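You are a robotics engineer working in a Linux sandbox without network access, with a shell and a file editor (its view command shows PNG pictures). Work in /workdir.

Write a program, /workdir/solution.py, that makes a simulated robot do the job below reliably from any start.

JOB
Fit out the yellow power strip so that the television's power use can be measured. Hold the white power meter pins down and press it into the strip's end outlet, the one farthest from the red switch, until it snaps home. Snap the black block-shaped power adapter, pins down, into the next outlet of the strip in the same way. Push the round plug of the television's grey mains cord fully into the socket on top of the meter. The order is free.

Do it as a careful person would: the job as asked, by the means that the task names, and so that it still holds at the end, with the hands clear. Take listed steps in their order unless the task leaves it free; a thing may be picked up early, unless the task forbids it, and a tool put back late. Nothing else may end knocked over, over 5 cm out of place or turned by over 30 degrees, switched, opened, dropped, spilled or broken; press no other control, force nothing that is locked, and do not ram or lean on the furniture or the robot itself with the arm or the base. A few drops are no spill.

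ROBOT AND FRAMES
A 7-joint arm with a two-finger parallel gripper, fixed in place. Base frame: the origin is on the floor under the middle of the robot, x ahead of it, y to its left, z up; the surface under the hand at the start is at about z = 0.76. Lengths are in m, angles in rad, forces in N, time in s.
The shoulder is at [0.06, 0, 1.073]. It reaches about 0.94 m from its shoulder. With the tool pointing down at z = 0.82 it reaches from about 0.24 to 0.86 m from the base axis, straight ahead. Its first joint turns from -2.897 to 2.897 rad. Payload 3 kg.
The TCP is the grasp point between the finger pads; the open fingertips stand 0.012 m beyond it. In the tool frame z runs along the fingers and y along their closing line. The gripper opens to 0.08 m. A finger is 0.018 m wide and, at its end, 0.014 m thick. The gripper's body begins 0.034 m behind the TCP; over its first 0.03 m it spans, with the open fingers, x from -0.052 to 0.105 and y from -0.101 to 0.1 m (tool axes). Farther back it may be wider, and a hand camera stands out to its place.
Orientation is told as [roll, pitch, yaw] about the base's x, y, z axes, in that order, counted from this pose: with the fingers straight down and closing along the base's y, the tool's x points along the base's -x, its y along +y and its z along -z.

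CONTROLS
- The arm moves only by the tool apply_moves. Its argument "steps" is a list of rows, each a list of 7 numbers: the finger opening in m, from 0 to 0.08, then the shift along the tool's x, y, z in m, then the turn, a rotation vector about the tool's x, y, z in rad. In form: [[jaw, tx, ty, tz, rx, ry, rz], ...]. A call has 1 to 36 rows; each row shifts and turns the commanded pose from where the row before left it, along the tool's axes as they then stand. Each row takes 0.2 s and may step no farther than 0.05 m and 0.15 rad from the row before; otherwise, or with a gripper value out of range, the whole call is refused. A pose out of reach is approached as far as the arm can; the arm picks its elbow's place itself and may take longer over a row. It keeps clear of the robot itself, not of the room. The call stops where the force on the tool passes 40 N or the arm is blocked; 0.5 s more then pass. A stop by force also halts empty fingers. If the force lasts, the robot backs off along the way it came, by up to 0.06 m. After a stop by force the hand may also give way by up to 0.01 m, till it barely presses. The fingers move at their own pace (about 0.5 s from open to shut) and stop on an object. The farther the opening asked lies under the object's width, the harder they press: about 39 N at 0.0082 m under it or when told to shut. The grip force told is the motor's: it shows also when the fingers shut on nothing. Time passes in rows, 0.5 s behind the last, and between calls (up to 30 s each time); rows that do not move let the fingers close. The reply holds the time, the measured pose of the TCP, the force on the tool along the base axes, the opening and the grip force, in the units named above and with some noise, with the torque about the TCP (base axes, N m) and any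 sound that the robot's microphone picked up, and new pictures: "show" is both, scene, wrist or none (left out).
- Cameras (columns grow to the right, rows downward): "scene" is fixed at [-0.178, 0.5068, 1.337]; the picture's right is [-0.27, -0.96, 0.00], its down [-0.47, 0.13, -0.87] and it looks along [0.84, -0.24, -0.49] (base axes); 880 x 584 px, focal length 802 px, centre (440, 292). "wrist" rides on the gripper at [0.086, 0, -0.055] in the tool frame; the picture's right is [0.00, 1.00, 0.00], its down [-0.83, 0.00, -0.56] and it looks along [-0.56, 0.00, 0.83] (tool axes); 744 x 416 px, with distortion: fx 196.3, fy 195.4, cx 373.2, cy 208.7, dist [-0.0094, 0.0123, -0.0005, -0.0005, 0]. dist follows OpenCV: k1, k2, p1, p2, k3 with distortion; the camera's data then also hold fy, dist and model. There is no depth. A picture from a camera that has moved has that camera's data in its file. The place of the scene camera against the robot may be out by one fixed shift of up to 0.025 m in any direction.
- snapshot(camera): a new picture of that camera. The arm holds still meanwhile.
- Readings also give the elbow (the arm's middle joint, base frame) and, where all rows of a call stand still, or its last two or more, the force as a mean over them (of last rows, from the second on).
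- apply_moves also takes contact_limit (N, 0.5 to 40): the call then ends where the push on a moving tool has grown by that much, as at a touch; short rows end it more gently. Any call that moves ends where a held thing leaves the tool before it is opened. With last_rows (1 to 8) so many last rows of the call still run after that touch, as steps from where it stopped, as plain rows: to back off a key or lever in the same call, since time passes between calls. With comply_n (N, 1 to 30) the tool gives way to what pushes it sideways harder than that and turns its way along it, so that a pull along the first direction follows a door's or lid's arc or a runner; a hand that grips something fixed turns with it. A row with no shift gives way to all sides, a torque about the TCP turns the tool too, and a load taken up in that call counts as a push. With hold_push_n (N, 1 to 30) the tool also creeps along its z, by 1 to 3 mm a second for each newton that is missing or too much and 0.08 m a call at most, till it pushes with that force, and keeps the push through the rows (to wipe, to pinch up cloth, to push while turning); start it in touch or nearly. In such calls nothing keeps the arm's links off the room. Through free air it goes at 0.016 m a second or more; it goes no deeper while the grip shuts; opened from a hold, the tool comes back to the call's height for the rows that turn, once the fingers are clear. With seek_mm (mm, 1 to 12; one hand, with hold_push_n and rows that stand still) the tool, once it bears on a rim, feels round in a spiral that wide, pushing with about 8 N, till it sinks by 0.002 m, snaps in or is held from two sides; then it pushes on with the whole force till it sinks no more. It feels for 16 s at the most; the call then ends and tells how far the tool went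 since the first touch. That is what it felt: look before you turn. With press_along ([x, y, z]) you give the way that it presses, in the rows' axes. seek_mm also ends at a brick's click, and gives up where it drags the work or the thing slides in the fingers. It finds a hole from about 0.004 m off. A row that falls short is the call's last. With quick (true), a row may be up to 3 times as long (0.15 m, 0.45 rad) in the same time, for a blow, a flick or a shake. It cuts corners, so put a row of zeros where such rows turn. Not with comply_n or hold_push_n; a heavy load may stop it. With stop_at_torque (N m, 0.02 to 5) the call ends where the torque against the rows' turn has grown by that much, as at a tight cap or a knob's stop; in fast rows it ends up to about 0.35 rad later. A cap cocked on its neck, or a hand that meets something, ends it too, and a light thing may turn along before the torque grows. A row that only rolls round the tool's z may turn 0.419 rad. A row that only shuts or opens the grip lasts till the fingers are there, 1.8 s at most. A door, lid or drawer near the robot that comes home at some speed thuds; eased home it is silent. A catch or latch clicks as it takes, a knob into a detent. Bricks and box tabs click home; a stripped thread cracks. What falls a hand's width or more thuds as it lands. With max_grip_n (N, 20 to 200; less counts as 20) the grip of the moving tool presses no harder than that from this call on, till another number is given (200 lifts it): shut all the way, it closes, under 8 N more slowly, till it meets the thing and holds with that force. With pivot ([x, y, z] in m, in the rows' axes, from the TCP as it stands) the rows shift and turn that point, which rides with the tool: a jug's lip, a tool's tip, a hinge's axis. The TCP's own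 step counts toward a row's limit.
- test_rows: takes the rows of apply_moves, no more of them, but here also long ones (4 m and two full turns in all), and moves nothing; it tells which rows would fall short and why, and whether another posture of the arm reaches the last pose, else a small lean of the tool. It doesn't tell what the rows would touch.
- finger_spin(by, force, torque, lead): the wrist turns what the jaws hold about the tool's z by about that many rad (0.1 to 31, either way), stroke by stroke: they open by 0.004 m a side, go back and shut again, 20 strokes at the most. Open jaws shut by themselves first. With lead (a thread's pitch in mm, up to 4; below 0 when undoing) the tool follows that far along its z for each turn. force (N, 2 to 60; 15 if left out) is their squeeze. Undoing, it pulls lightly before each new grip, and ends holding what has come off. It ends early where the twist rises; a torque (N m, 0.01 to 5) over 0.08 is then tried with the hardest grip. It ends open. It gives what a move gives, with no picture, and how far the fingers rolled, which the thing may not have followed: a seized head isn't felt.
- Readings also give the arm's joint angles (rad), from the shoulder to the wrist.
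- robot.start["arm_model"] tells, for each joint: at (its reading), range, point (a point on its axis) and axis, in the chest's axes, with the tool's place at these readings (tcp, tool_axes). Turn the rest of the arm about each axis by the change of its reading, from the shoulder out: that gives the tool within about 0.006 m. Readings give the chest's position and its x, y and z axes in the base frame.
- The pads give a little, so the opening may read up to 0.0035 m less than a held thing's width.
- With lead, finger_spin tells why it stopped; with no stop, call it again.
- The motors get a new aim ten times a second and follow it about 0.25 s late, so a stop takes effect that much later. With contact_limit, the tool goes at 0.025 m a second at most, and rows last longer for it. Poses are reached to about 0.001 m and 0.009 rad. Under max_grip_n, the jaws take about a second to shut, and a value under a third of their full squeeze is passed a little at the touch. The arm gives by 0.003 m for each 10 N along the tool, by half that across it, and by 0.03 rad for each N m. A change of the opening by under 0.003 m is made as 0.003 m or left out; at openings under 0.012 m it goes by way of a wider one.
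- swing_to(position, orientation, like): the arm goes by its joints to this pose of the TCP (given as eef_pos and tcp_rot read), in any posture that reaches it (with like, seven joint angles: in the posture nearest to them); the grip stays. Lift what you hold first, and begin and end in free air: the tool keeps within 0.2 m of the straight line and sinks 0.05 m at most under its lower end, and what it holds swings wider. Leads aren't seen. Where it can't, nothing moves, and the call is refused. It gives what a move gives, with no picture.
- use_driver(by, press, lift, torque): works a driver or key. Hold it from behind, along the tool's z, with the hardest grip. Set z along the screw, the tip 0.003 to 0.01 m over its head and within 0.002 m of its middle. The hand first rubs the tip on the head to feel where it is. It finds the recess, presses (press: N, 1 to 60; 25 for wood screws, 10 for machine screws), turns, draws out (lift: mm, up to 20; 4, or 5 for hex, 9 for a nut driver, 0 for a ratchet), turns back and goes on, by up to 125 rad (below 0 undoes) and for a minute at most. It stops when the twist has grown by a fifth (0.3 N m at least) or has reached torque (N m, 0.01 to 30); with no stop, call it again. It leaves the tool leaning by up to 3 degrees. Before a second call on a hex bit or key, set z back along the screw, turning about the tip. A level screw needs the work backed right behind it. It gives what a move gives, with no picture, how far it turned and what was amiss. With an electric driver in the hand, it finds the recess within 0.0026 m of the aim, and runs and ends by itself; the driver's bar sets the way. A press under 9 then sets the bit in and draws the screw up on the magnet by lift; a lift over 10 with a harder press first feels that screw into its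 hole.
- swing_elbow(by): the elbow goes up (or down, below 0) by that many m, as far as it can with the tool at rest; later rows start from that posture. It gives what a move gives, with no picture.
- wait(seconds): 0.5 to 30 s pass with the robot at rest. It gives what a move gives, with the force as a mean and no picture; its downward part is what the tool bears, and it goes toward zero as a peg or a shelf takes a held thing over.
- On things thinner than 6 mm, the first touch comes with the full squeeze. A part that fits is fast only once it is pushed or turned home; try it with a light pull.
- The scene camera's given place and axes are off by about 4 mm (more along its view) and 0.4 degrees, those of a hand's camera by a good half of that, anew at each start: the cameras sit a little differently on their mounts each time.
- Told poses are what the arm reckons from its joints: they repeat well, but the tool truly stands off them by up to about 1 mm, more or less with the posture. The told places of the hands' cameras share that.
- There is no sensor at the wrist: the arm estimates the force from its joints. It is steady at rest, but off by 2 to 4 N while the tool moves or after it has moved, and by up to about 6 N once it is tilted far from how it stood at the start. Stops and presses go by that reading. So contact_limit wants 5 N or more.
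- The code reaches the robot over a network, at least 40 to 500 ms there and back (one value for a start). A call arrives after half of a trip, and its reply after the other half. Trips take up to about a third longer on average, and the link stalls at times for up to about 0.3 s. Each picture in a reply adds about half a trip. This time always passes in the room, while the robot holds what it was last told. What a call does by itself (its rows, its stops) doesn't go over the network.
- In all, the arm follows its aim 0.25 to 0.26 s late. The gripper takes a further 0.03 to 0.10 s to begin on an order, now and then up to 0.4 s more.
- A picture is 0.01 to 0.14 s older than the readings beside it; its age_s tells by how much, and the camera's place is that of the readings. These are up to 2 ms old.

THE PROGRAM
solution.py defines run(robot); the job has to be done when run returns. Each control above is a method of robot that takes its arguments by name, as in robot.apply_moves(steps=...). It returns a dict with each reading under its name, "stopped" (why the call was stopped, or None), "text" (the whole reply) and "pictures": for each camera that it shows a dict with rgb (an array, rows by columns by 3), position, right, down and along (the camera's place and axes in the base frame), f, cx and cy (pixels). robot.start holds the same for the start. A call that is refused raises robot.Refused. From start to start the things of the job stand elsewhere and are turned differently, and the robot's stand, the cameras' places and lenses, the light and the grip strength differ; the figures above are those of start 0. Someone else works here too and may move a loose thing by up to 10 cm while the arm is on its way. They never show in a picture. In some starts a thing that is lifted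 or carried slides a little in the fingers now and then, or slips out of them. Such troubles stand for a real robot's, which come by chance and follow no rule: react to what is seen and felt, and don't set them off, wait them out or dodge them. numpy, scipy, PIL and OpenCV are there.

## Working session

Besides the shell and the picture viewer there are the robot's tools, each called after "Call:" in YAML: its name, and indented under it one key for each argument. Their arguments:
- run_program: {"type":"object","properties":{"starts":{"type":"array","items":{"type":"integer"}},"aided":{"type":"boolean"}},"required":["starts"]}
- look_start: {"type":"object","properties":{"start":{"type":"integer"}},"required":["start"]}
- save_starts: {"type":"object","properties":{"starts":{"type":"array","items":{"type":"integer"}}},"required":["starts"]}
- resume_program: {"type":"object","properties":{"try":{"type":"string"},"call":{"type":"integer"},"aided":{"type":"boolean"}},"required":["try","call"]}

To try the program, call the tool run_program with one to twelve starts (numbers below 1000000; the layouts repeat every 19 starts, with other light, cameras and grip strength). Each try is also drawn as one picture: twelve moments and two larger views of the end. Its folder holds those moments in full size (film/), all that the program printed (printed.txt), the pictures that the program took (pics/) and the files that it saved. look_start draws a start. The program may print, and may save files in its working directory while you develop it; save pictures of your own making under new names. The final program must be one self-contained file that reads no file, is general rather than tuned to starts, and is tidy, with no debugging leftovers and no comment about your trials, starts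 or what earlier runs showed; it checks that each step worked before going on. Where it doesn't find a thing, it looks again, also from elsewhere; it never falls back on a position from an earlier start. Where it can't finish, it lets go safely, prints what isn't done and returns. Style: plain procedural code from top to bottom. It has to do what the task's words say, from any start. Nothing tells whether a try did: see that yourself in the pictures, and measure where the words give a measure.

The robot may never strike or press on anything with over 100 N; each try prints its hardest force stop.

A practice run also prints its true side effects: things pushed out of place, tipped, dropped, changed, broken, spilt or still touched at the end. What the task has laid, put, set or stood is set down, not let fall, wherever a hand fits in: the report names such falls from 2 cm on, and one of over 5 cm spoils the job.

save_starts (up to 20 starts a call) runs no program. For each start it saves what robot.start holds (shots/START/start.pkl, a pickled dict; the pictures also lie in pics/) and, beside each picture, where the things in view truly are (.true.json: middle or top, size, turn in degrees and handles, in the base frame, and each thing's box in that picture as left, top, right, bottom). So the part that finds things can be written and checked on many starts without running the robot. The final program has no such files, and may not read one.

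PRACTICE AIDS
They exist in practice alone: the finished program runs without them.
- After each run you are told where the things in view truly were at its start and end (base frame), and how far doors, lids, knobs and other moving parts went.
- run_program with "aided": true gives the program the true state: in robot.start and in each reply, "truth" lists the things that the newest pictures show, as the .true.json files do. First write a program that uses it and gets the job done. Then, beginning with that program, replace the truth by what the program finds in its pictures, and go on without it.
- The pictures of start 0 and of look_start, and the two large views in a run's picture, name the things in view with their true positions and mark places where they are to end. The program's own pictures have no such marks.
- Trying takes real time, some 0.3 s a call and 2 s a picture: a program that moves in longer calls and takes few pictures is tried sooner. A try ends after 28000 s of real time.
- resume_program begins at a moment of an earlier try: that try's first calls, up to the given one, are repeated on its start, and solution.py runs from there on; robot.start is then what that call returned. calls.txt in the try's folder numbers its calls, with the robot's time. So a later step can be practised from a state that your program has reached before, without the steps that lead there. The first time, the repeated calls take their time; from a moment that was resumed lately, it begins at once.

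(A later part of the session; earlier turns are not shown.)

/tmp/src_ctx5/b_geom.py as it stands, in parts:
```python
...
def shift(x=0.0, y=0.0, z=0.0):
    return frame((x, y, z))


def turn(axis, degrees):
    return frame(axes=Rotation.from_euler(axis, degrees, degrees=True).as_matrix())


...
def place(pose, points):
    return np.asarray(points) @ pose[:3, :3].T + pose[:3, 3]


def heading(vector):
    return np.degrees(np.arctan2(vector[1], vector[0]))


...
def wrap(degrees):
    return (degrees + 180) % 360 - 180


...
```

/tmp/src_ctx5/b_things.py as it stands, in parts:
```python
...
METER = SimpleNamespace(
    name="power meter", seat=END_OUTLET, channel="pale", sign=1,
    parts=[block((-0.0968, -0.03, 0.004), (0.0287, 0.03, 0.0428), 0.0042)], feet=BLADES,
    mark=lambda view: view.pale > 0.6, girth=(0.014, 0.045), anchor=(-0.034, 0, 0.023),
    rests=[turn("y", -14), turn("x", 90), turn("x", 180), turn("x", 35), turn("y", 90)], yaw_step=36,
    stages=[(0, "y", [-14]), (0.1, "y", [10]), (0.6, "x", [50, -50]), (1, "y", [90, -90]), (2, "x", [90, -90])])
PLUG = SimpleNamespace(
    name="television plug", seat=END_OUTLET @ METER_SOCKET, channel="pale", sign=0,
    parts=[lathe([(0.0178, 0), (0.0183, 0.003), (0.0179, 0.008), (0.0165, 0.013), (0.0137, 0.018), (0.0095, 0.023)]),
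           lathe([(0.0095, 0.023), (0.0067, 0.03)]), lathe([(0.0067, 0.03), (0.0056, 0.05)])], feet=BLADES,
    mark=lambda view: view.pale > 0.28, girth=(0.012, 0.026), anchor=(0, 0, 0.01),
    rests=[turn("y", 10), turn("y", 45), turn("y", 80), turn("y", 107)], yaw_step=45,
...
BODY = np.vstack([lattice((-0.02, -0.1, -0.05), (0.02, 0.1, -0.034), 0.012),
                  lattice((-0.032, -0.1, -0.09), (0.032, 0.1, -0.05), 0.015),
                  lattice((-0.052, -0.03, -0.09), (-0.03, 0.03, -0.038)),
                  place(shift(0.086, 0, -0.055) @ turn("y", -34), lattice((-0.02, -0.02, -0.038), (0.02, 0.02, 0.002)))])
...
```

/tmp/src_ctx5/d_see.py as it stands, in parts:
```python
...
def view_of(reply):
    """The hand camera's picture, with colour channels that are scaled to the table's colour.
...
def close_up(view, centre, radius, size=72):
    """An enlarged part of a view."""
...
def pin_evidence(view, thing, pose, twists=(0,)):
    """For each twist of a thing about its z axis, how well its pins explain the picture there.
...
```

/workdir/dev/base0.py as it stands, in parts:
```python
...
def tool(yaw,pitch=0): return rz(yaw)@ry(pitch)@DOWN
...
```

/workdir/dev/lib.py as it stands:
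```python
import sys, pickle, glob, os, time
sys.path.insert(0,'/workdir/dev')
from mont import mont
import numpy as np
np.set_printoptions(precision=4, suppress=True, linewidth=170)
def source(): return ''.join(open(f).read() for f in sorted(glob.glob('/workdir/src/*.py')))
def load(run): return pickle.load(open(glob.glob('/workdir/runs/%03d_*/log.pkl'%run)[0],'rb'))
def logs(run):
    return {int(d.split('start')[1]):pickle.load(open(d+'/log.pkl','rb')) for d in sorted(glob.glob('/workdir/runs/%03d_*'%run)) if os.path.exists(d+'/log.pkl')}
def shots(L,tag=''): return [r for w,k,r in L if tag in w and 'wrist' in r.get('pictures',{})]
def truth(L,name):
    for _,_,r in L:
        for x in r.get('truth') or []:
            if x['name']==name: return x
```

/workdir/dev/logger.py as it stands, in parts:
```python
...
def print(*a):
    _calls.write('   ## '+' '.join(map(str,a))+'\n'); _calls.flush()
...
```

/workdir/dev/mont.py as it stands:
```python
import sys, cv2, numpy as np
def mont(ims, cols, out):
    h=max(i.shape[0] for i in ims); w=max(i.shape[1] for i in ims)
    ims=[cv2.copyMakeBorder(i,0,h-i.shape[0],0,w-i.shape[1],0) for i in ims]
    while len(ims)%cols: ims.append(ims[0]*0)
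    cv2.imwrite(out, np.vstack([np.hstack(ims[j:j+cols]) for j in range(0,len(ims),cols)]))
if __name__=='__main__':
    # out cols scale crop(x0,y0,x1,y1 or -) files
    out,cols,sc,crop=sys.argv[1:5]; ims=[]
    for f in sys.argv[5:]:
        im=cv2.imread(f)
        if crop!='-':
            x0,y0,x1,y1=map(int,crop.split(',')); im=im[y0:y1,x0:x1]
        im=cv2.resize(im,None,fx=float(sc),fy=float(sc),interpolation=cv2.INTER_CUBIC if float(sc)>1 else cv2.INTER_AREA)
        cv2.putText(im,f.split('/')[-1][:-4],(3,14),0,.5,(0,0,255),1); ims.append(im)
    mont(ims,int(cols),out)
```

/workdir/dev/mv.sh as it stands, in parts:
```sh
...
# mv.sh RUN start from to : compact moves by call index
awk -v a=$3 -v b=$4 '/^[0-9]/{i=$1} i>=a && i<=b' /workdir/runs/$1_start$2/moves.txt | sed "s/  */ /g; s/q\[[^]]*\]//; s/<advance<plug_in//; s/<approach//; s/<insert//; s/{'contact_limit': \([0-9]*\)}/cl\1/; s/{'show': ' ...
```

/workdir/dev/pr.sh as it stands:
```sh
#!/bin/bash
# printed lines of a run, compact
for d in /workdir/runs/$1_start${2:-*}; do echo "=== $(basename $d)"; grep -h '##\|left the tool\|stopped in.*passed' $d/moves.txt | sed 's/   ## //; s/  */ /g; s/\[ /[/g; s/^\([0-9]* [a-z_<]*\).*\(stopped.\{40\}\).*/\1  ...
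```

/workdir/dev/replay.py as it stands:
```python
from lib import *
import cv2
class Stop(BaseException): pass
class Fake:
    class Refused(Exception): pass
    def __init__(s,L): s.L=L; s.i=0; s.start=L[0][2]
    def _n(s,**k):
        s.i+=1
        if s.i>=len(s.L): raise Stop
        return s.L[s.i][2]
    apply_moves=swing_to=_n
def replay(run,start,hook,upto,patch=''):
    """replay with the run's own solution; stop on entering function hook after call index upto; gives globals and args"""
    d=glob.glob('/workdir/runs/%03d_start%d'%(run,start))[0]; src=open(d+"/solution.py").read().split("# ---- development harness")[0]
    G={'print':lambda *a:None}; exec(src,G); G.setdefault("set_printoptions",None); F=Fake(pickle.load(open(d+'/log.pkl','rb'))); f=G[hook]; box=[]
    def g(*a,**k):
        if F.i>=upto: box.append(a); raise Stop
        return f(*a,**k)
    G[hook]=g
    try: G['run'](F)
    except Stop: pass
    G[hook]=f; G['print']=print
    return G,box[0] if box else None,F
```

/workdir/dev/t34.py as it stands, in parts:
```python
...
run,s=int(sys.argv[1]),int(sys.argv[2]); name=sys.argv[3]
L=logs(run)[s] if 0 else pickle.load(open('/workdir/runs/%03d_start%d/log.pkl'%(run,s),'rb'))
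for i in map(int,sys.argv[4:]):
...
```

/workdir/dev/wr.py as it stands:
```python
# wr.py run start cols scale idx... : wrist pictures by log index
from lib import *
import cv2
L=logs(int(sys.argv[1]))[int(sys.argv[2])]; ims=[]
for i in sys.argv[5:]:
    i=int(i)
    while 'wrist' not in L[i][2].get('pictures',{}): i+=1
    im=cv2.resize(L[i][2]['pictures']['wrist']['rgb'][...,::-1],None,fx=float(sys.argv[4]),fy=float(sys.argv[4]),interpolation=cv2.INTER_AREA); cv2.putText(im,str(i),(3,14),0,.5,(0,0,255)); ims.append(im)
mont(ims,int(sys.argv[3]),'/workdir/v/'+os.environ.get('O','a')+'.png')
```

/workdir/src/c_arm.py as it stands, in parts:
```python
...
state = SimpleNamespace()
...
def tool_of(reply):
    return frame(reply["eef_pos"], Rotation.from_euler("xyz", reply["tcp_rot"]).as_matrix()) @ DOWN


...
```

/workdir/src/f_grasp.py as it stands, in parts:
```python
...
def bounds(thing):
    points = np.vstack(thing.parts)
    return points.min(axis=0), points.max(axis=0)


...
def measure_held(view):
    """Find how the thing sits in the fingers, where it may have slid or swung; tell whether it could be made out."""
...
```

```bash
cd /workdir; grep -n 'take television\|afresh\|putting' runs/030_start114/moves.txt | head -4; awk '/take television plug yaw -152/{p=1} p{print} /While putting/{exit}' runs/030_start114/moves.txt | sed "s/  */ /g; s/q\[[^]]*\]//; s/<advance<plug_in//; s/<approach//; s/<insert//; s/{'contact_limit': \([0-9]*\)}/cl\1/; s/{'show': 'wrist'}//; s/{}//; s/| t[0-9]* //" | cut -c1-200; python3 - <<'E'
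import pickle
L=pickle.load(open('/workdir/runs/030_start114/log.pkl','rb'))
last=None
for i,(w,k,r) in enumerate(L):
    for x in r.get('truth') or []:
        if x['name'].startswith('power strip') or 'strip' in x['name']:
            v=(tuple(x['centre']),x['yaw'])
            if v!=last: print(i,w[:60],v)
            last=v
E
```

```text
273:   ## take television plug yaw -152.0 lean 37 theta 30 crowd 0
335:   ## Starting afresh: the power meter is no longer where it was.
362:   ## While putting it back: the television plug has swung in the fingers.
426:   ## take television plug yaw 54.0 lean 16 theta 90 crowd 3
 ## take television plug yaw -152.0 lean 37 theta 30 crowd 0
221 move<travel<take  n3 p[0.5882, 0.3971, 1.0104] r[ 0.1 -25. -144.8] F[1.0, -0.6, 0.1] op0.035  
222 travel<take  n0 p[0.6047, 0.3537, 1.0111] r[ 3.8 36.9 -150.9] F[-1.6, -0.8, 0.5] op0.035  
223 move<travel<take  n4 p[0.6046, 0.3529, 0.8644] r[ 4. 37. -150.8] F[0.7, -1.2, 1.3] op0.035  
224 look<take  n1 p[0.6043, 0.3529, 0.864] r[ 4.1 37. -150.7] F[-0.3, -1.1, 0.9] op0.035  
 ## unmoved 0.9 [ 2. 1. -1. 5. -9. 3.]
225 move<take cl10 n2 p[0.6064, 0.3495, 0.7938] r[ 4.1 37. -150.7] F[-1.3, -0.9, -0.6] op0.035  
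226 look<take  n1 p[0.6062, 0.3496, 0.7939] r[ 4.1 37. -150.7] F[-1.3, -0.8, -0.9] op0.035  
 ## unmoved 0.88 [ 1. 1. -0. -9. 8. -9.]
227 set_jaw<take  n4 p[0.6062, 0.3495, 0.7941] r[ 4.1 37. -150.7] F[-1.3, -0.9, 0.5] op0.0112  
 ## transport [0, 16, 18, 18, 18, 18, 18, 18, 18, 18, 17, 17]
228 transport cl12 n12 p[0.6098, 0.3779, 0.8147] r[-19.7 29.7 163.1] F[-1.3, -2.0, -0.1] op0.0112  
229 look<transport  n1 p[0.6098, 0.3779, 0.8146] r[-19.7 29.8 163.2] F[-1.2, -2.0, -0.1] op0.0112  
 ## held 0.88 [-1.1 0. -1.4 -0.5 -2. 0.6]
 ## truth plug: dyaw 1 tilt 65/65 d [ 1. -0. 2.]
 ## transport [18, 16, 17, 17, 17, 16, 16, 15, 15, 14, 14, 13]
230 transport cl12 n11 p[0.6137, 0.4054, 0.8181] r[-31.9 13.3 124.8] F[-2.4, -3.5, -0.7] op0.0109  
231 look<transport  n1 p[0.6138, 0.4054, 0.8182] r[-31.9 13.4 124.8] F[-1.9, -3.7, -0.2] op0.0109  
 ## held 0.94 [-0.2 0.1 -0.4 -0.2 7.8 1. ]
 ## truth plug: dyaw 0 tilt 49/50 d [1. 0. 1.]
 ## transport [10, 10, 12, 12, 12, 12, 12, 12, 15, 17, 19, 16]
232 transport cl12 n11 p[0.6298, 0.4316, 0.8306] r[-30.8 -6.2 91. ] F[-0.2, -0.6, -0.6] op0.0109  
233 look<transport  n1 p[0.6297, 0.4314, 0.8304] r[-30.8 -6.1 91.1] F[-0.2, -0.6, -0.5] op0.0109  
 ## held 0.82 [-0.1 0.1 0. -0.4 7. -0.2]
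 ## truth plug: dyaw -3 tilt 32/34 d [ 1. 1. -0.]
 ## transport [14, 11, 14, 13, 26, 33, 35, 38, 38, 37, 37, 38]
234 transport cl12 n11 p[0.649, 0.4596, 0.8585] r[-17.3 -18.3 53.5] F[-0.4, -1.8, 1.2] op0.0109  
235 look<transport  n1 p[0.6496, 0.46, 0.8593] r[-17.4 -18.3 53.1] F[-1.7, -0.1, 1.0] op0.0109  
 ## held 0.79 [ 0.1 -0.1 0.4 0.6 -0.9 -0.3]
 ## truth plug: dyaw -4 tilt 17/18 d [ 1. -0. 1.]
 ## transport [38, 33, 56, 72, 76, 79, 79]
236 transport cl12 n8 p[0.6419, 0.4732, 0.9008] r[-10. -20.2 33.1] F[0.7, -0.7, 0.2] op0.0109  
237 look<transport  n1 p[0.6421, 0.4733, 0.9009] r[-10. -20.3 33.1] F[0.6, -0.6, 0.3] op0.0109  
 ## held 0.69 [0.1 0. 0.2 1.4 1. 0.1]
 ## truth plug: dyaw -3 tilt 11/10 d [0. 0. 1.]
 ## transport [79, 74, 76, 86]
238 transport cl12 n3 p[0.6388, 0.4796, 0.9077] r[ -7.4 -20. 24.5] F[0.2, -0.5, 0.3] op0.0109  
239 look<transport  n1 p[0.639, 0.4794, 0.9076] r[ -7.4 -20. 24.5] F[0.3, -1.1, 0.3] op0.0109  
 ## held 0.67 [ 0. 0.1 -0. -0.3 -0.4 0.3]
 ## truth plug: dyaw -3 tilt 9/8 d [0. 1. 0.]
 ## transport [86, 87, 87, 88]
240 transport cl12 n3 p[0.6362, 0.4848, 0.9097] r[ -5.2 -19.5 16.5] F[0.3, -1.0, 0.3] op0.0109  
241 look<transport  n1 p[0.6363, 0.4848, 0.9099] r[ -5.2 -19.5 16.5] F[0.3, -1.0, 0.3] op0.0109  
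 ## held 0.68 [ 0. -0.1 -0. 0.5 -0.4 -0.1]
 ## truth plug: dyaw -4 tilt 7/5 d [0. 1. 0.]
 ## transport [88, 87, 88, 88]
242 transport cl12 n3 p[0.6339, 0.4891, 0.9084] r[ -3.1 -19.1 9.6] F[0.3, -0.9, -0.6] op0.0109  
243 look<transport  n1 p[0.6338, 0.489, 0.9094] r[ -3.1 -19.1 9.1] F[-0.3, -1.0, -0.8] op0.0109  
 ## held 0.67 [-0. -0.1 -0.2 0.2 -0.2 0.1]
 ## truth plug: dyaw -3 tilt 5/3 d [ 0. -0. 1.]
 ## transport [88, 87, 88, 88]
244 transport cl12 n3 p[0.6313, 0.4936, 0.9095] r[ -1.5 -18.6 2.7] F[-0.3, -0.6, 0.0] op0.0109  
245 look<transport  n1 p[0.6311, 0.4936, 0.9091] r[ -1.5 -18.6 2.7] F[0.1, -0.9, -0.5] op0.0109  
 ## held 0.67 [ 0. -0.1 -0. -0.3 -0. -0.3]
 ## truth plug: dyaw -4 tilt 4/1 d [0. 0. 0.]
 ## transport [88, 87, 89, 89]
246 transport cl12 n3 p[0.6277, 0.4983, 0.9096] r[ -0.7 -18. -3.9] F[-0.4, -1.5, -0.5] op0.0109  
247 look<transport  n1 p[0.6278, 0.4983, 0.9097] r[ -0.7 -18. -3.8] F[-0.2, -1.4, -0.6] op0.0109  
 ## held 0.69 [ 0.1 -0.1 0.1 0.2 0.5 -0.1]
 ## truth plug: dyaw -4 tilt 3/0 d [ 1. 0. -0.]
248 move<carry<transport cl12 n1 p[0.6284, 0.4986, 0.9118] r[ -0.6 -17.5 -3.8] F[0.5, 0.3, 0.7] op0.0109  
 ## unmoved 0.08 [ 2. 1. 0. -2. 1. -3.]
 ## Starting afresh: the power meter is no longer where it was.
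249 bear<put_back<plug_in  n1 p[0.6286, 0.4983, 0.9118] r[ -0.6 -17.5 -3.8] F[0.7, -0.4, 0.7] op0.0109  
 ## transport [91, 90, 90, 90]
250 transport<set_down<put_back<plug_in cl12 n3 p[0.6351, 0.4899, 0.9115] r[ 3.3 -18.7 -12.2] F[1.7, -0.4, -0.6] op0.0109  
251 look<transport<set_down<put_back  n1 p[0.6349, 0.4901, 0.9116] r[ 3.3 -18.7 -12.1] F[1.5, 0.1, -0.3] op0.0109  
 ## held 0.68 [-0.1 -0.1 -0.2 -0.6 -0.4 -0.4]
 ## truth plug: dyaw -5 tilt 4/3 d [ 0. 1. -0.]
 ## transport [90, 90, 88, 85]
252 transport<set_down<put_back<plug_in cl12 n3 p[0.64, 0.4804, 0.9075] r[ 7.7 -19. -20.7] F[0.0, 0.9, 0.3] op0.0109  
253 look<transport<set_down<put_back  n1 p[0.6401, 0.4801, 0.9074] r[ 7.6 -19. -20.6] F[0.1, 0.6, 0.6] op0.0109  
 ## held 0.57 [ 0. -0. 0.1 0.2 0.7 0.1]
 ## truth plug: dyaw -3 tilt 8/8 d [ 1. 0. -0.]
 ## transport [85, 85, 82, 75]
254 transport<set_down<put_back<plug_in cl12 n3 p[0.6449, 0.4703, 0.897] r[ 12. -18.4 -29.2] F[-0.6, 1.0, -0.3] op0.0109  
255 look<transport<set_down<put_back  n1 p[0.6449, 0.4704, 0.8967] r[ 12. -18.4 -29.2] F[-0.2, 0.5, -0.2] op0.0109  
 ## held 0.53 [-0. -0.1 -0. 0.4 -1. -0.6]
 ## truth plug: dyaw -4 tilt 11/12 d [ 1. -0. 1.]
 ## transport [75, 75, 74, 73, 73, 71, 68, 28]
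256 transport<set_down<put_back<plug_in cl12 n9 p[0.648, 0.4454, 0.8469] r[ 23.8 -12.1 -52.7] F[1.1, -0.5, 0.1] op0.0109  
257 look<transport<set_down<put_back  n1 p[0.6478, 0.4455, 0.8471] r[ 23.8 -12.1 -52.7] F[1.2, -0.6, 0.0] op0.0109  
 ## held 0.64 [-0.1 -0. -0.2 0.3 1.6 0.2]
 ## truth plug: dyaw -4 tilt 23/24 d [ 1. -1. 1.]
 ## transport [27, 27, 27, 26, 25, 16, 14, 14, 13, 13, 11, 12]
258 transport<set_down<put_back<plug_in cl12 n11 p[0.6312, 0.4091, 0.8214] r[ 33.8 9.2 -85.1] F[-1.2, -0.9, 0.5] op0.0109  
259 look<transport<set_down<put_back  n1 p[0.6311, 0.4093, 0.8215] r[ 33.8 9.2 -85. ] F[-1.1, -0.8, 0.8] op0.0109  
 ## held 0.85 [-0. -0.2 -4.3 0.3 3. -0.2]
 ## truth plug: dyaw -6 tilt 41/42 d [ 4. -2. -4.]
 ## While putting it back: the television plug has swung in the fingers.
```

View /workdir/runs/030_start114/film.png

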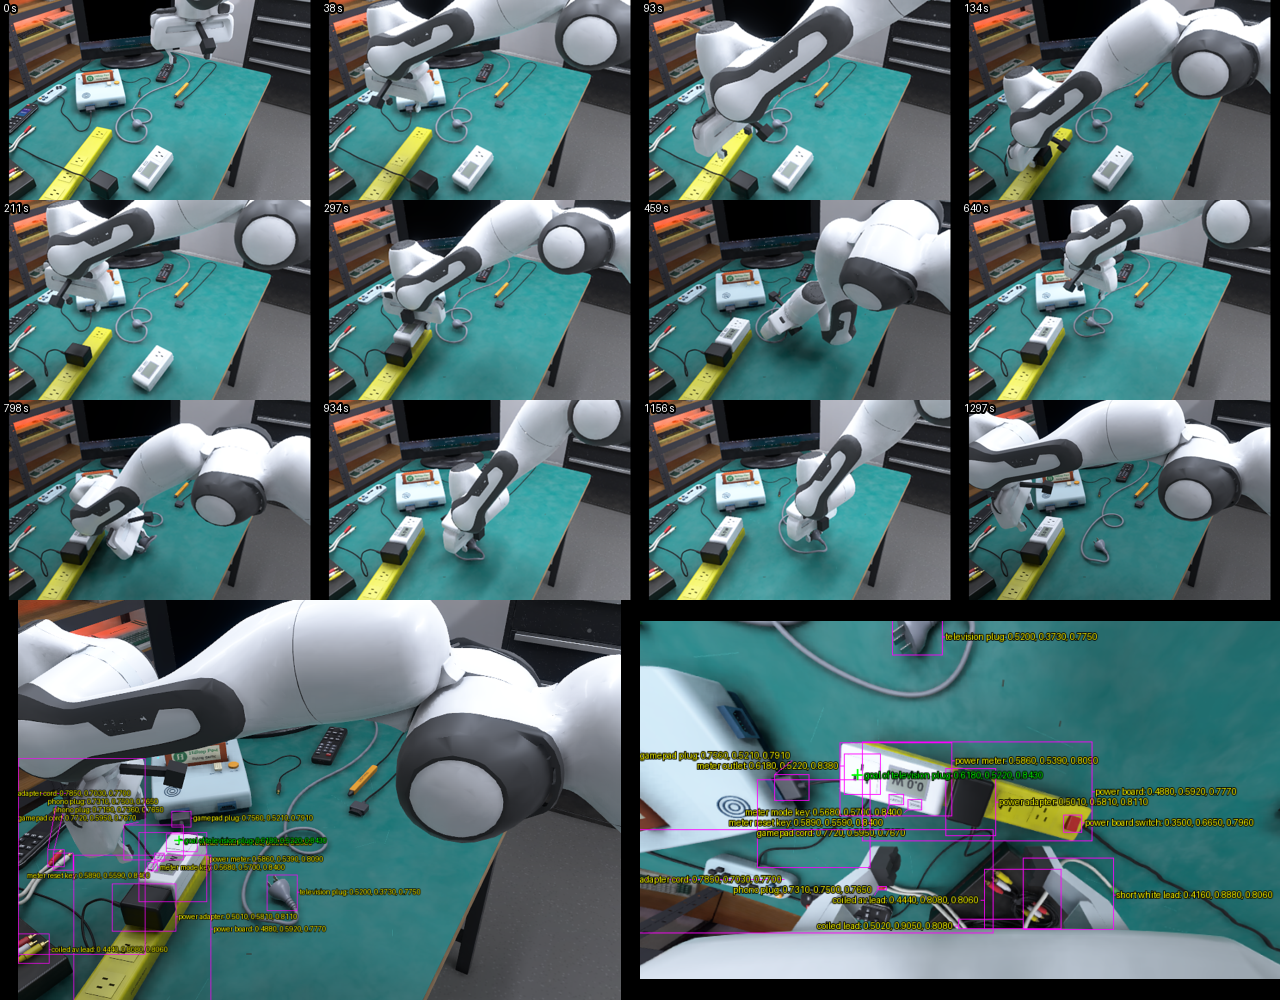

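```bash
cd /workdir; python3 - <<'E'
import pickle
L=pickle.load(open('/workdir/runs/030_start114/log.pkl','rb'))
last=None
for i,(w,k,r) in enumerate(L):
    for x in r.get('truth') or []:
        if x['name']=='power board':
            v=(tuple(x['centre']),x['yaw'])
            if v!=last: print(i,w[:60],v)
            last=v
E
python3 dev/wr.py 30 114 3 0.6 233 235 237 239 243 247
```

```text
3 travel<look<inspect_strip<inspect_strip<inspect<find ((0.479, 0.579, 0.777), -33.0)
66 lower<press_home<insert<advance<plug_in ((0.478, 0.579, 0.777), -33.0)
69 lower<press_home<insert<advance<plug_in ((0.479, 0.579, 0.777), -33.0)
72 bear<press_home<insert<advance<plug_in ((0.479, 0.58, 0.777), -33.0)
232 transport<approach<insert<advance<plug_in ((0.488, 0.592, 0.777), -28.0)
```

View /workdir/v/a.png

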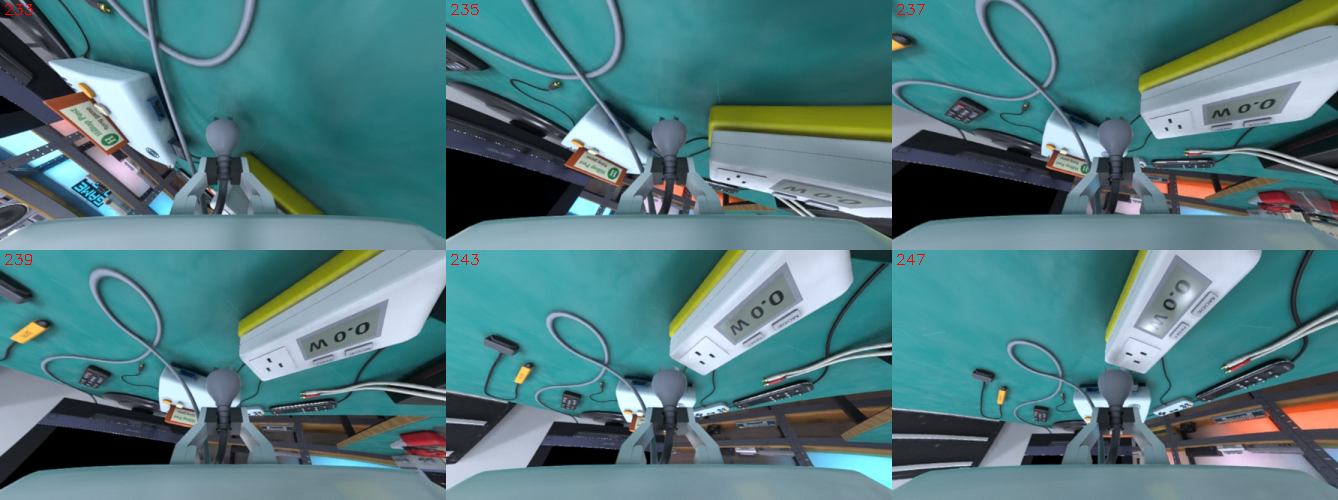

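```bash
cd /workdir; cat dev/lib.py | head -40; cat dev/t21.py | head -40; cat > dev/t41.py <<'E'
from lib import *
exec(source())
L=pickle.load(open('/workdir/runs/030_start114/log.pkl','rb'))
for i in range(222,236):
    print(i,[ (x['centre'],x['yaw']) for x in L[i][2].get('truth') or [] if x['name']=='power board'])
strip=shift(0.601,0.5,0.795)@turn('z',-33)
for i in (228,230,232):
    t=tool_of(L[i][2]); P=place(inv(strip)@t,BODY); lo,hi=bounds(METER)
    d=norm(np.maximum(np.maximum(lo-P,P-hi),0),axis=1); k=d.argmin(); print(i,d[k],BODY[k],P[k])
    print(L[i][2]['elbow'],L[i][2]['joint angles'],L[i][2]['torque'],L[i][2]['force'])
E
python3 dev/t41.py
```

```text
import sys, pickle, glob, os, time
sys.path.insert(0,'/workdir/dev')
from mont import mont
import numpy as np
np.set_printoptions(precision=4, suppress=True, linewidth=170)
def source(): return ''.join(open(f).read() for f in sorted(glob.glob('/workdir/src/*.py')))
def load(run): return pickle.load(open(glob.glob('/workdir/runs/%03d_*/log.pkl'%run)[0],'rb'))
def logs(run):
    return {int(d.split('start')[1]):pickle.load(open(d+'/log.pkl','rb')) for d in sorted(glob.glob('/workdir/runs/%03d_*'%run)) if os.path.exists(d+'/log.pkl')}
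def shots(L,tag=''): return [r for w,k,r in L if tag in w and 'wrist' in r.get('pictures',{})]
def truth(L,name):
    for _,_,r in L:
        for x in r.get('truth') or []:
            if x['name']==name: return x
from replay import *
def cur(G):
    H={}; exec(source(),H); H['state'].__dict__.update(G['state'].__dict__); H['state'].home=[H[{'adapter':'ADAPTER','power meter':'METER'}[t.name]] for t in G['state'].home]
    return H
if __name__=='__main__':
  for upto in (0,118,145):
    src=open('/workdir/runs/020_start2/solution.py').read()
    G,a,F=replay(20,2,'turn_over',upto)
    if not a: continue
    H=cur(G); globals().update(H)
    def tk(*a): raise Stop
    H['take']=tk; t=time.time()
    print(F.i,'axes',np.round(a[1][:3,:3].T,2).tolist())
    print([(round(tilt_of(a[1]@w.tool@DOWN)),round(c)) for w,c in usable_grips(METER,a[1],turning_grips(METER))])
    try: H['turn_over'](METER,a[1],a[2])
    except Stop: pass
    print(time.time()-t)
222 [([0.479, 0.58, 0.777], -33.0)]
223 [([0.479, 0.58, 0.777], -33.0)]
224 [([0.479, 0.58, 0.777], -33.0)]
225 [([0.479, 0.58, 0.777], -33.0)]
226 [([0.479, 0.58, 0.777], -33.0)]
227 [([0.479, 0.58, 0.777], -33.0)]
228 [([0.479, 0.58, 0.777], -33.0)]
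229 [([0.479, 0.58, 0.777], -33.0)]
230 [([0.479, 0.58, 0.777], -33.0)]
231 [([0.479, 0.58, 0.777], -33.0)]
232 [([0.488, 0.592, 0.777], -28.0)]
233 [([0.488, 0.592, 0.777], -28.0)]
234 [([0.488, 0.592, 0.777], -28.0)]
235 [([0.488, 0.592, 0.777], -28.0)]
228 0.023963768972838934 [-0.02   -0.0882 -0.034 ] [ 0.0079 -0.0421  0.0635]
[0.2349, 0.206, 1.256] [1.011, 0.744, -0.499, 2.049, -0.545, -0.201, -1.642] [0.3, -0.19, 0.15] [-1.3, -2.0, -0.1]
230 0.020732938008922046 [-0.052 -0.03  -0.038] [ 0.0071 -0.0441  0.058 ]
[0.222, 0.221, 1.25] [1.077, 0.764, -0.471, 1.998, -0.197, -0.093, -1.234] [0.22, -0.12, 0.18] [-2.4, -3.5, -0.7]
232 0.01491340415813226 [-0.0447  0.03   -0.038 ] [ 0.0001 -0.0317  0.0576]
[0.214, 0.2329, 1.241] [1.122, 0.798, -0.475, 1.869, 0.108, 0.086, -0.81] [0.34, -0.12, 0.13] [-0.2, -0.6, -0.6]
```

```bash
cd /workdir; for s in 115 127 118; do dev/pr.sh 030 $s 'signs\|depth\|unmoved\|transport' | awk '/inspect television/{p=1} p' | awk '/truth plug/{printf " | %s %s %s %s\n",$3,$4,$5,$6; next} /^held/{printf "%s",$0; next} {print}' | cut -c1-130 | head -75; echo ======; done
```

```text
inspect television plug 0.88 [0.588 0.221 0.781] 53 -0.001
twist 2 0.67 8.45 2.17 yaw -69
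 | dyaw 3 tilt 52/54
take television plug yaw -104.0 lean 54 theta 0 crowd 2
held 0.89 [-0.1 0.1 -0.2 -0.6 -1.9 0.2] | dyaw 5 tilt 32/34
held 0.83 [0. 0. -0.1 0.1 0.8 -0.2] | dyaw 5 tilt 14/14
held 0.78 [-0. 0. 0. 0.2 -1.8 1. ] | dyaw 5 tilt 5/6
held 0.74 [-0.1 0. -0. 0.2 -0.8 0.3] | dyaw 5 tilt 4/3
held 0.73 [-0. -0. 0.1 -0.2 1.1 0.3] | dyaw 5 tilt 5/1
socket 0 [0.5 -0.2 0. 0. 0. -0.1]
held 0.76 [-0. -0. 0.1 0.4 -0.1 0.2] | dyaw 6 tilt 4/1
touch 17.9
seek [1.8 0.6 17.1 0.1 0.2 1.4] 
held 0.78 [-0. 0.1 -0.1 -1. -2.2 0.8] | dyaw 9 tilt 1/2
touch 17.0
seek [0.2 -1.4 16.8 0.1 -0.2 -0. ] 
held 0.74 [0. 0.1 0.1 -0.2 -0.2 -0.2] | dyaw 19 tilt 1/0
touch 17.1
seek [-0.7 1.1 16.9 -0.1 -0.6 1.3] 
held 0.76 [0. -0.1 0.1 0.1 -0.2 -0.1] | dyaw 7 tilt 2/0
touch 16.9
seek [0.2 2.7 17. -0. -0.1 0.7] 
held 0.77 [0. -0. 0. 0.2 1.1 -0. ] | dyaw 26 tilt 2/1
touch 12.9
seek [-1.3 1.4 6.5 -1. 0.4 0.2] it sank and bears again, or is held from t
press 32 snap 1.0 [-6.8, -6.6, 28.4]
still adapter 0.67 -0.2
still power meter 0.97 1.0
seated television plug 0.84
The adapter is plugged in.
The power meter is plugged in.
The television plug is plugged in.
======
inspect television plug 0.86 [0.539 0.295 0.783] 57 0.002
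twist 2 0.68 12.4 3.19 yaw 167
 | dyaw 2 tilt 56/56
take television plug yaw -162.0 lean 56 theta 0 crowd 1
Starting afresh: the television plug is not between the fingers.
inspect television plug 0.87 [0.541 0.297 0.784] 51 0.0
twist 2 0.67 10.45 2.05 yaw -176
 | dyaw 11 tilt 51/51
take television plug yaw -175.0 lean 51 theta 0 crowd 1
held 0.9 [0. 0. -3. 0.3 15.3 0.3] | dyaw -13 tilt 34/31
held 0.88 [0. 0. -0. -0.5 0.6 0.3] | dyaw -11 tilt 31/33
held 0.77 [0. 0.1 -0. -1.3 2.1 -0.9] | dyaw -14 tilt 28/35
held 0.82 [0. -0. -0. 0.7 0. 0.6] | dyaw -17 tilt 21/28
held 0.86 [0. -0. -0. 0.7 -1.1 -0. ] | dyaw -17 tilt 11/15
held 0.86 [0. -0. -0. -0.1 -0.3 0.4] | dyaw -16 tilt 8/11
held 0.79 [0. -0. -0.1 0.1 0.2 0.1] | dyaw -16 tilt 6/8
held 0.72 [0. 0. -0.1 -0.4 0.2 -0.4] | dyaw -16 tilt 5/4
held 0.69 [0. -0. -0.1 0.2 -0.2 0.1] | dyaw -16 tilt 6/0
socket 0 [-0. 0.2 0. 0. 0. 0.3]
held 0.74 [0. 0. -0. -0.1 0.3 0.1] | dyaw -16 tilt 6/0
touch 18.7
seek [0.2 0.2 17.9 0.3 0. -0.1] 
held 0.7 [0. 0. 0. -0.3 4.4 -0.2] | dyaw -25 tilt 0/4
touch 18.6
seek [0.6 -0.8 17.9 -0.1 -0.1 0.1] 
held 0.69 [-0. -0.1 -0.1 0.1 3.4 0.1] | dyaw -23 tilt 1/3
touch 18.6
seek [0. -0.6 18.1 0.3 0.1 -0.1] 
held 0.66 [-0. -0.1 -0.1 -0.5 2.3 -0.1] | dyaw -38 tilt 1/2
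touch 18.3
seek [0.1 0.5 18. -0.1 -0.1 1.2] 
held 0.68 [-0. -0. -0.1 0.4 -3.8 0.4] | dyaw -19 tilt 7/4
touch 19.1
seek [-0.8 1.8 18. 0.2 -0.3 0.7] 
held 0.57 [0. 0. -0. -0.4 0.4 -0.4] | dyaw -53 tilt 1/1
touch 18.3
seek [0.4 0.3 18.1 0.1 -0.5 -0.8] 
held 0.67 [0. 0. -0. 1.1 -4.5 0.4] | dyaw -25 tilt 8/4
touch 18.0
seek [-0.1 -0.8 17.3 -0.1 -0. 0.5] 
Starting afresh: the pins of the television plug do not find the slots.
held 0.57 [0. 0. 0. -0.7 1.4 -0.6] | dyaw -65 tilt 3/5
held 0.49 [0. -0. -0. 0. -0.3 -0.4] | dyaw -65 tilt 7/8
held 0.7 [-0. 0. 0. -0.4 -0. -0.3] | dyaw -66 tilt 11/13
held 0.78 [-0. -0. 0. 0.5 -0.5 0.2] | dyaw -67 tilt 14/16
held 0.76 [-0. -0. 0. -0.1 0.1 -0.3] | dyaw -68 tilt 18/20
held 0.72 [-0. -0. 3.7 0.3 -4.7 0.3] | dyaw -68 tilt 21/19
held 0.81 [-0. -0.1 4. 1.1 -5. -0.1] | dyaw -68 tilt 23/17
held 0.65 [-0. 0. -9.9 -1.5 10.7 -0.4] | dyaw -72 tilt 25/29
held 0.54 [-0. -0. 0. 0.4 0.4 -0.2] | dyaw -73 tilt 28/32
held 0.65 [-0. -0.1 5.2 1. -5.9 0.6] | dyaw -70 tilt 30/28
held 0.71 [-0. -0. -0. -0.5 1. 0. ] | dyaw -65 tilt 33/32
held 0.81 [0. 0. -6.5 -0.6 0. -0.2] | dyaw -55 tilt 33/35
held 0.88 [-0. -0.1 0.1 1.4 -0.4 0.2] | dyaw -66 tilt 37/35
held 0.93 [0. -0. -5.2 0.1 3. 0.2] | dyaw -82 tilt 45/42
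While putting it back: the television plug has swung in the fingers.
inspect television plug 0.87 [0.545 0.29 0.781] 66 -0.0
twist 2 0.67 11.42 3.54 yaw 167
 | dyaw 0 tilt 66/67
take television plug yaw 42.0 lean 22 theta 45 crowd 0
held 0.9 [0. 0. -12.6 -0.9 14.6 -1. ] | dyaw -8 tilt 60/76
held 0.89 [-0. -0.2 12.2 0.2 -16.5 0.9] | dyaw 1 tilt 43/44
held 0.66 [0. -0.2 0. 0.6 -0.4 1.2] | dyaw 1 tilt 21/20
held 0.81 [0. -0.2 0. -0.1 0.3 0.5] | dyaw 2 tilt 15/14
held 0.67 [0. -0.1 0.1 -0.1 0.4 0.1] | dyaw 2 tilt 10/9
held 0.93 [0. 0.2 0.1 -0.4 -0.1 -0.9] | dyaw 2 tilt 4/4
held 0.59 [0.1 -0.1 0.1 0.3 -0.1 0.4] | dyaw 2 tilt 0/0
socket 2 [-0.3 0. 0. 0. 0. 1.1]
held 0.63 [-0. -0.1 -0. -0.2 0. -0. ] | dyaw 2 tilt 0/0
touch 16.2
seek [-1. 0.6 5.9 -0.4 -0.6 1.3] it sank and bears again, or is held from t
press 32 snap 0.0 [1.6, -6.5, 32.3]
still adapter 0.79 -1.6
still power meter 0.96 1.7
seated television plug 0.81
======
inspect television plug 0.85 [0.642 0.246 0.782] 64 -0.0
twist 2 0.7 13.18 3.81 yaw -169
 | dyaw 3 tilt 63/64
take television plug yaw -124.0 lean 34 theta 30 crowd 0
Starting afresh: a place is out of reach.
inspect television plug 0.86 [0.642 0.246 0.782] 63 0.0
twist 2 0.68 13.2 3.66 yaw -168
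 | dyaw 4 tilt 63/64
take television plug yaw 49.0 lean 19 theta 45 crowd 0
held 0.83 [-0. -0. -8.2 -0.1 13.5 -0.2] | dyaw 9 tilt 53/67
held 1.0 [-0. 0.4 8.4 0.7 -14.7 0.4] | dyaw 2 tilt 34/35
held 0.74 [0.2 0.1 0.3 -0.6 -0.8 -0.1] | dyaw 5 tilt 18/18
held 0.73 [-0.1 0.1 -0.2 1. -0.2 0.4] | dyaw 4 tilt 12/11
held 0.86 [0.1 -0.1 0.1 -0.2 0.1 0. ] | dyaw 4 tilt 6/6
held 0.73 [0. -0.1 0.1 -0.5 -0.7 -0.1] | dyaw 4 tilt 1/1
socket 2 [-0.3 0.3 0. 0. 0. -0.2]
held 0.75 [0.1 -0.1 0.2 -0.7 0.4 -0.3] | dyaw 5 tilt 0/1
touch 18.0
seek [0.9 -0. 8.3 0.3 0.2 2.1] it sank and bears again, or is held from t
press 32 snap 1.5 [-4.3, -5.9, 29.0]
still adapter 0.68 -0.5
still power meter 0.97 1.2
seated television plug 0.84
The adapter is plugged in.
The power meter is plugged in.
The television plug is plugged in.
======
```

```bash
cd /workdir; python3 - <<'E'
import glob,re
for f in sorted(glob.glob('runs/0[23][0-9]_start*/moves.txt')):
    if int(f[5:8])<24: continue
    T=[l.strip()[3:] for l in open(f) if '##' in l]
    out=None
    for i,l in enumerate(T):
        if l.startswith('twist'): tw=T[i+1].split('dyaw')[1].split(' d ')[0] if 'dyaw' in T[i+1] else ''
        if l.startswith('take television'): out=[tw,'|',' '.join(l.split()[5:9])]; n=0
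        if out and 'dyaw' in l: d=l.split('dyaw')[1].split()[0]
        if out and l.startswith('touch'):
            if n==0: out+=['| dyaw',d,'touch',l.split()[1]]
            n+=1
        if out and l.startswith('seek') and n==1: out+=[re.sub(' +',' ',l[5:l.index(']')+1])]
        if out and (l.startswith('press') or l.startswith('Starting')): print(f[5:-10],*out,'n',n,l[:14]); out=None
E
```

```text
025_start13  2 tilt 56/57 | lean 57 theta 0 | dyaw -4 touch 17.2 [-0.3 1.4 16.6 0. 0.1 1. ] n 2 press 32 snap 
025_start17  3 tilt 42/43 | lean 24 theta 20 | dyaw 7 touch 17.6 [ 4. 0.8 8.6 -0.8 0.2 1.4] n 1 press 32  3.1 
025_start4  -3 tilt 62/63 | lean 18 theta 45 | dyaw 1 touch 12.7 [ 2.9 0.5 4.6 -0.3 0.8 -3.6] n 1 press 32 snap 
025_start9  0 tilt 10/9 | lean 9 theta 0 | dyaw 2 touch 16.6 [1.2 1. 6.2 0.4 0.8 1.9] n 1 press 32 snap 
026_start10  -118 tilt 0/1 | lean 1 theta 0 n 0 Starting afres
026_start10  64 tilt 0/0 | lean 10 theta 10 | dyaw 63 touch 9.7 n 1 press 32  9.4 
026_start16  5 tilt 0/1 | lean 1 theta 0 n 0 Starting afres
026_start16  111 tilt 0/1 | lean 1 theta 0 n 0 Starting afres
026_start16  -70 tilt 0/1 | lean 1 theta 0 | dyaw -69 touch 17.3 [-0.2 0.3 16.6 0.5 -0.1 0.1] n 7 Starting afres
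026_start16  -137 tilt 0/1 | lean 1 theta 0 n 0 Starting afres
026_start16  -138 tilt 0/1 | lean 10 theta 10 | dyaw -139 touch 17.3 [ 0.8 -1.5 17.1 0.2 -0.2 -0.4] n 7 Starting afres
026_start16  7 tilt 55/56 | lean 33 theta 30 | dyaw 4 touch 16.7 [ 0.8 2. 7.7 -1.2 -0.8 0.6] n 1 press 32  7.6 
026_start16  7 tilt 55/56 | lean 0 theta 0 n 0 press 32  7.6 
026_start6  1 tilt 65/66 | lean 40 theta 30 | dyaw 3 touch 12.6 [-0.5 0.9 5.8 0.3 -0.2 1.2] n 1 press 32 snap 
026_start9  17 tilt 0/1 | lean 1 theta 0 | dyaw 16 touch 17.1 [ 0. 0.3 16.7 0.3 -0.4 0.3] n 3 press 32  1.9 
028_start10  1 tilt 0/0 | lean 0 theta 0 | dyaw 2 touch 17.3 [ 0.6 -0.6 6.5 0.2 -0.3 1.7] n 1 press 32 snap 
028_start11  -2 tilt 0/1 | lean 1 theta 0 | dyaw 8 touch 17.6 [-0.3 0.9 16.8 0.2 -0.1 0.5] n 3 press 32 snap 
028_start12  2 tilt 1/2 | lean 2 theta 0 | dyaw -0 touch 17.8 [-1.2 2.1 7.3 -0.4 0. -0.6] n 1 press 32 snap 
028_start14  -2 tilt 0/0 | lean 0 theta 0 | dyaw -0 touch 21.0 [ 0.2 1.7 10.7 0. -1.3 -0.3] n 1 press 32 snap 
028_start16  -0 tilt 0/0 | lean 0 theta 0 | dyaw -1 touch 17.2 [ 0.1 3.1 6.5 0.1 -0.5 -0.4] n 1 press 32  2.2 
028_start2  4 tilt 0/0 | lean 0 theta 0 | dyaw 36 touch 17.1 [ 0. 0.4 16.7 0.9 0.2 1.1] n 7 press 32  -0.3
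028_start3  2 tilt 0/0 | lean 0 theta 0 | dyaw -3 touch 19.0 [-2.4 1.7 8.6 -0.8 -1.1 -1.9] n 1 press 32 snap 
028_start8  -1 tilt 0/1 | lean 1 theta 0 | dyaw -4 touch 17.1 [ 0.5 1.5 16.3 0.4 -0.2 1.1] n 2 press 32 snap 
030_start114  2 tilt 66/67 | lean 37 theta 30 n 0 Starting afres
030_start115  3 tilt 52/54 | lean 54 theta 0 | dyaw 6 touch 17.9 [ 1.8 0.6 17.1 0.1 0.2 1.4] n 5 press 32 snap 
030_start118  3 tilt 63/64 | lean 34 theta 30 n 0 Starting afres
030_start118  4 tilt 63/64 | lean 19 theta 45 | dyaw 5 touch 18.0 [ 0.9 -0. 8.3 0.3 0.2 2.1] n 1 press 32 snap 
030_start119  3 tilt 14/13 | lean 13 theta 0 | dyaw 1 touch 12.2 [-0.6 -5.6 6.6 0.6 -0.4 -4.1] n 1 press 32 snap 
030_start121  4 tilt 67/68 | lean 23 theta 45 | dyaw 6 touch 16.4 [-0.6 1.5 5.6 0.1 -0.8 -0.3] n 1 press 32 snap 
030_start127  2 tilt 56/56 | lean 56 theta 0 n 0 Starting afres
030_start127  11 tilt 51/51 | lean 51 theta 0 | dyaw -16 touch 18.7 [ 0.2 0.2 17.9 0.3 0. -0.1] n 7 Starting afres
030_start127  0 tilt 66/67 | lean 22 theta 45 | dyaw 2 touch 16.2 [-1. 0.6 5.9 -0.4 -0.6 1.3] n 1 press 32 snap 
030_start129  2 tilt 0/1 | lean 1 theta 0 | dyaw 3 touch 17.8 [-1.4 1.6 6.9 -0.1 -0.9 0.8] n 1 press 32 snap 
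030_start131  -1 tilt 42/43 | lean 23 theta 20 | dyaw -1 touch 17.7 [-2.8 1.7 6.7 0.3 0.7 -1.3] n 1 press 32 snap 
030_start132  -1 tilt 0/0 | lean 0 theta 0 | dyaw -1 touch 17.2 [-0.8 1.2 6.8 -0.4 -0.2 -1.1] n 1 press 32 snap 
```

```bash
cd /workdir; cat > dev/t42.py <<'E'
from lib import *
exec(source())
state.table=.76
ims=[]
for run,s in [(28,2),(28,11),(28,3),(28,8),(28,10),(28,16),(30,115),(30,127),(30,119),(30,129),(30,132),(30,131),(30,121),(30,118)]:
    L=pickle.load(open('/workdir/runs/%03d_start%d/log.pkl'%(run,s),'rb'))
    H=[(i,k,r) for i,(w,k,r) in enumerate(L) if w.startswith('held') and k['thing']==PLUG.name]
    tw=np.arange(-60,61,3); tot=0; row=[]
    for (i,k,r),(i2,k2,r2) in list(zip(H,H[1:]))[:9]:
        state.mount=k['mount']; v=view_of(r); state.load=SimpleNamespace(thing=PLUG,held=k['before'].copy())
        import builtins; pr=print; print=lambda *a:0
        measure_held(v); print=pr
        pose=v.tool@state.load.held
        t=[x for x in r['truth'] if x['name']==PLUG.name]
        if not t: continue
        d=wrap(heading(pose[:3,0])-t[0]['yaw'])
        e=pin_evidence(v,PLUG,pose,tw); tot=tot+e
        row.append('%d/%d(%.1f)'%(-d,tw[e.argmax()],e.max()-np.median(e)))
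        last=(v,pose)
        if len(row) in (2,4): 
            c=close_up(v,place(pose,(0,0,0)),0.035,150); ims.append(np.uint8(np.clip(c.rgb*1.3,0,255))[...,::-1].copy()); cv2.putText(ims[-1],'%d_%d'%(run,s),(2,12),0,.4,(0,0,255))
    eye=place(inv(pose),(v.told@state.mount)[:3,3])
    print(run,s,'el',round(np.degrees(np.arctan2(eye[2],norm(eye[:2])))),'sum',tw[np.argmax(tot)],' '.join(row))
mont(ims,8,'/workdir/v/a.png')
E
python3 dev/t42.py
```

```text
28 2 el 54 sum -60 -36/-60(0.0) -36/-60(0.0) -36/-60(0.0) -36/-60(0.0) -35/-60(0.0) -36/-60(0.0) -35/-60(0.0) -37/-60(0.0) -16/-60(0.0)
28 11 el 49 sum 0 1/-33(0.1) 0/0(0.0) -4/-60(0.1) -7/-45(0.2) -7/3(0.0) -7/0(0.2) -4/60(0.0)
28 3 el 39 sum 18 -1/57(0.1) 0/60(0.0) 0/24(0.1) 1/45(0.0) 1/6(0.5) 3/-21(0.2)
28 8 el 47 sum -6 1/-57(0.1) 3/-9(0.1) 3/-6(0.1) 4/33(0.1) 4/-33(0.1) 4/39(0.0) 3/33(0.0)
28 10 el 49 sum 36 -1/39(0.1) -1/-33(0.0) -2/-48(0.2) -2/-57(0.1) -1/-51(0.2) -2/60(0.2) -2/36(0.3) -2/33(0.2) -2/36(0.3)
28 16 el 46 sum -3 0/3(0.2) 0/-3(0.3) 0/-6(0.3) 0/-3(0.6) 0/-3(0.2) 0/-51(0.1) 0/-15(0.4) 0/-51(0.1) 0/-24(0.2)
30 115 el 44 sum 6 -5/3(0.2) -4/6(0.6) -4/-3(0.2) -5/18(0.0) -5/-6(0.2) -5/-21(0.2) -9/57(0.4) -18/39(0.3) -7/-9(0.0)
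30 127 el 62 sum -60 13/-60(0.0) 10/-60(0.0) 13/-60(0.0) 17/-60(0.0) 16/-60(0.0) 15/-60(0.0) 16/-60(0.0) 16/-60(0.0) 16/-60(0.0)
30 119 el 46 sum 15 -3/-15(0.0) -2/24(0.1) -2/18(0.1) -2/45(0.0) -2/60(0.2) -2/3(0.4) -1/42(0.0) -1/-21(0.1)
30 129 el 50 sum -36 -1/-60(0.0) 0/-60(0.0) -1/-36(0.1) -1/-57(0.1) -1/-36(0.2) -1/-6(0.3)
30 132 el 50 sum 9 1/15(0.1) 2/-3(0.2) 1/9(0.2) 1/9(0.3) 1/-60(0.0) 1/-60(0.0) 1/-60(0.0) 1/-60(0.0) 1/15(0.0)
30 131 el 33 sum 0 1/24(0.1) 0/0(1.9) 0/0(1.4) 0/0(1.2) 0/3(0.9) 0/0(0.5)
30 121 el 13 sum -9 3/-3(0.4) -1/-12(0.3) 0/-6(0.2) -1/-15(0.3) -1/0(0.3) -2/12(0.2) -2/-9(0.1) -4/-27(0.1) -5/18(0.2)
30 118 el 79 sum -60 -9/-60(0.0) -2/-60(0.0) -4/-60(0.0) -3/-60(0.0) -3/-60(0.0) -4/-60(0.0)
```

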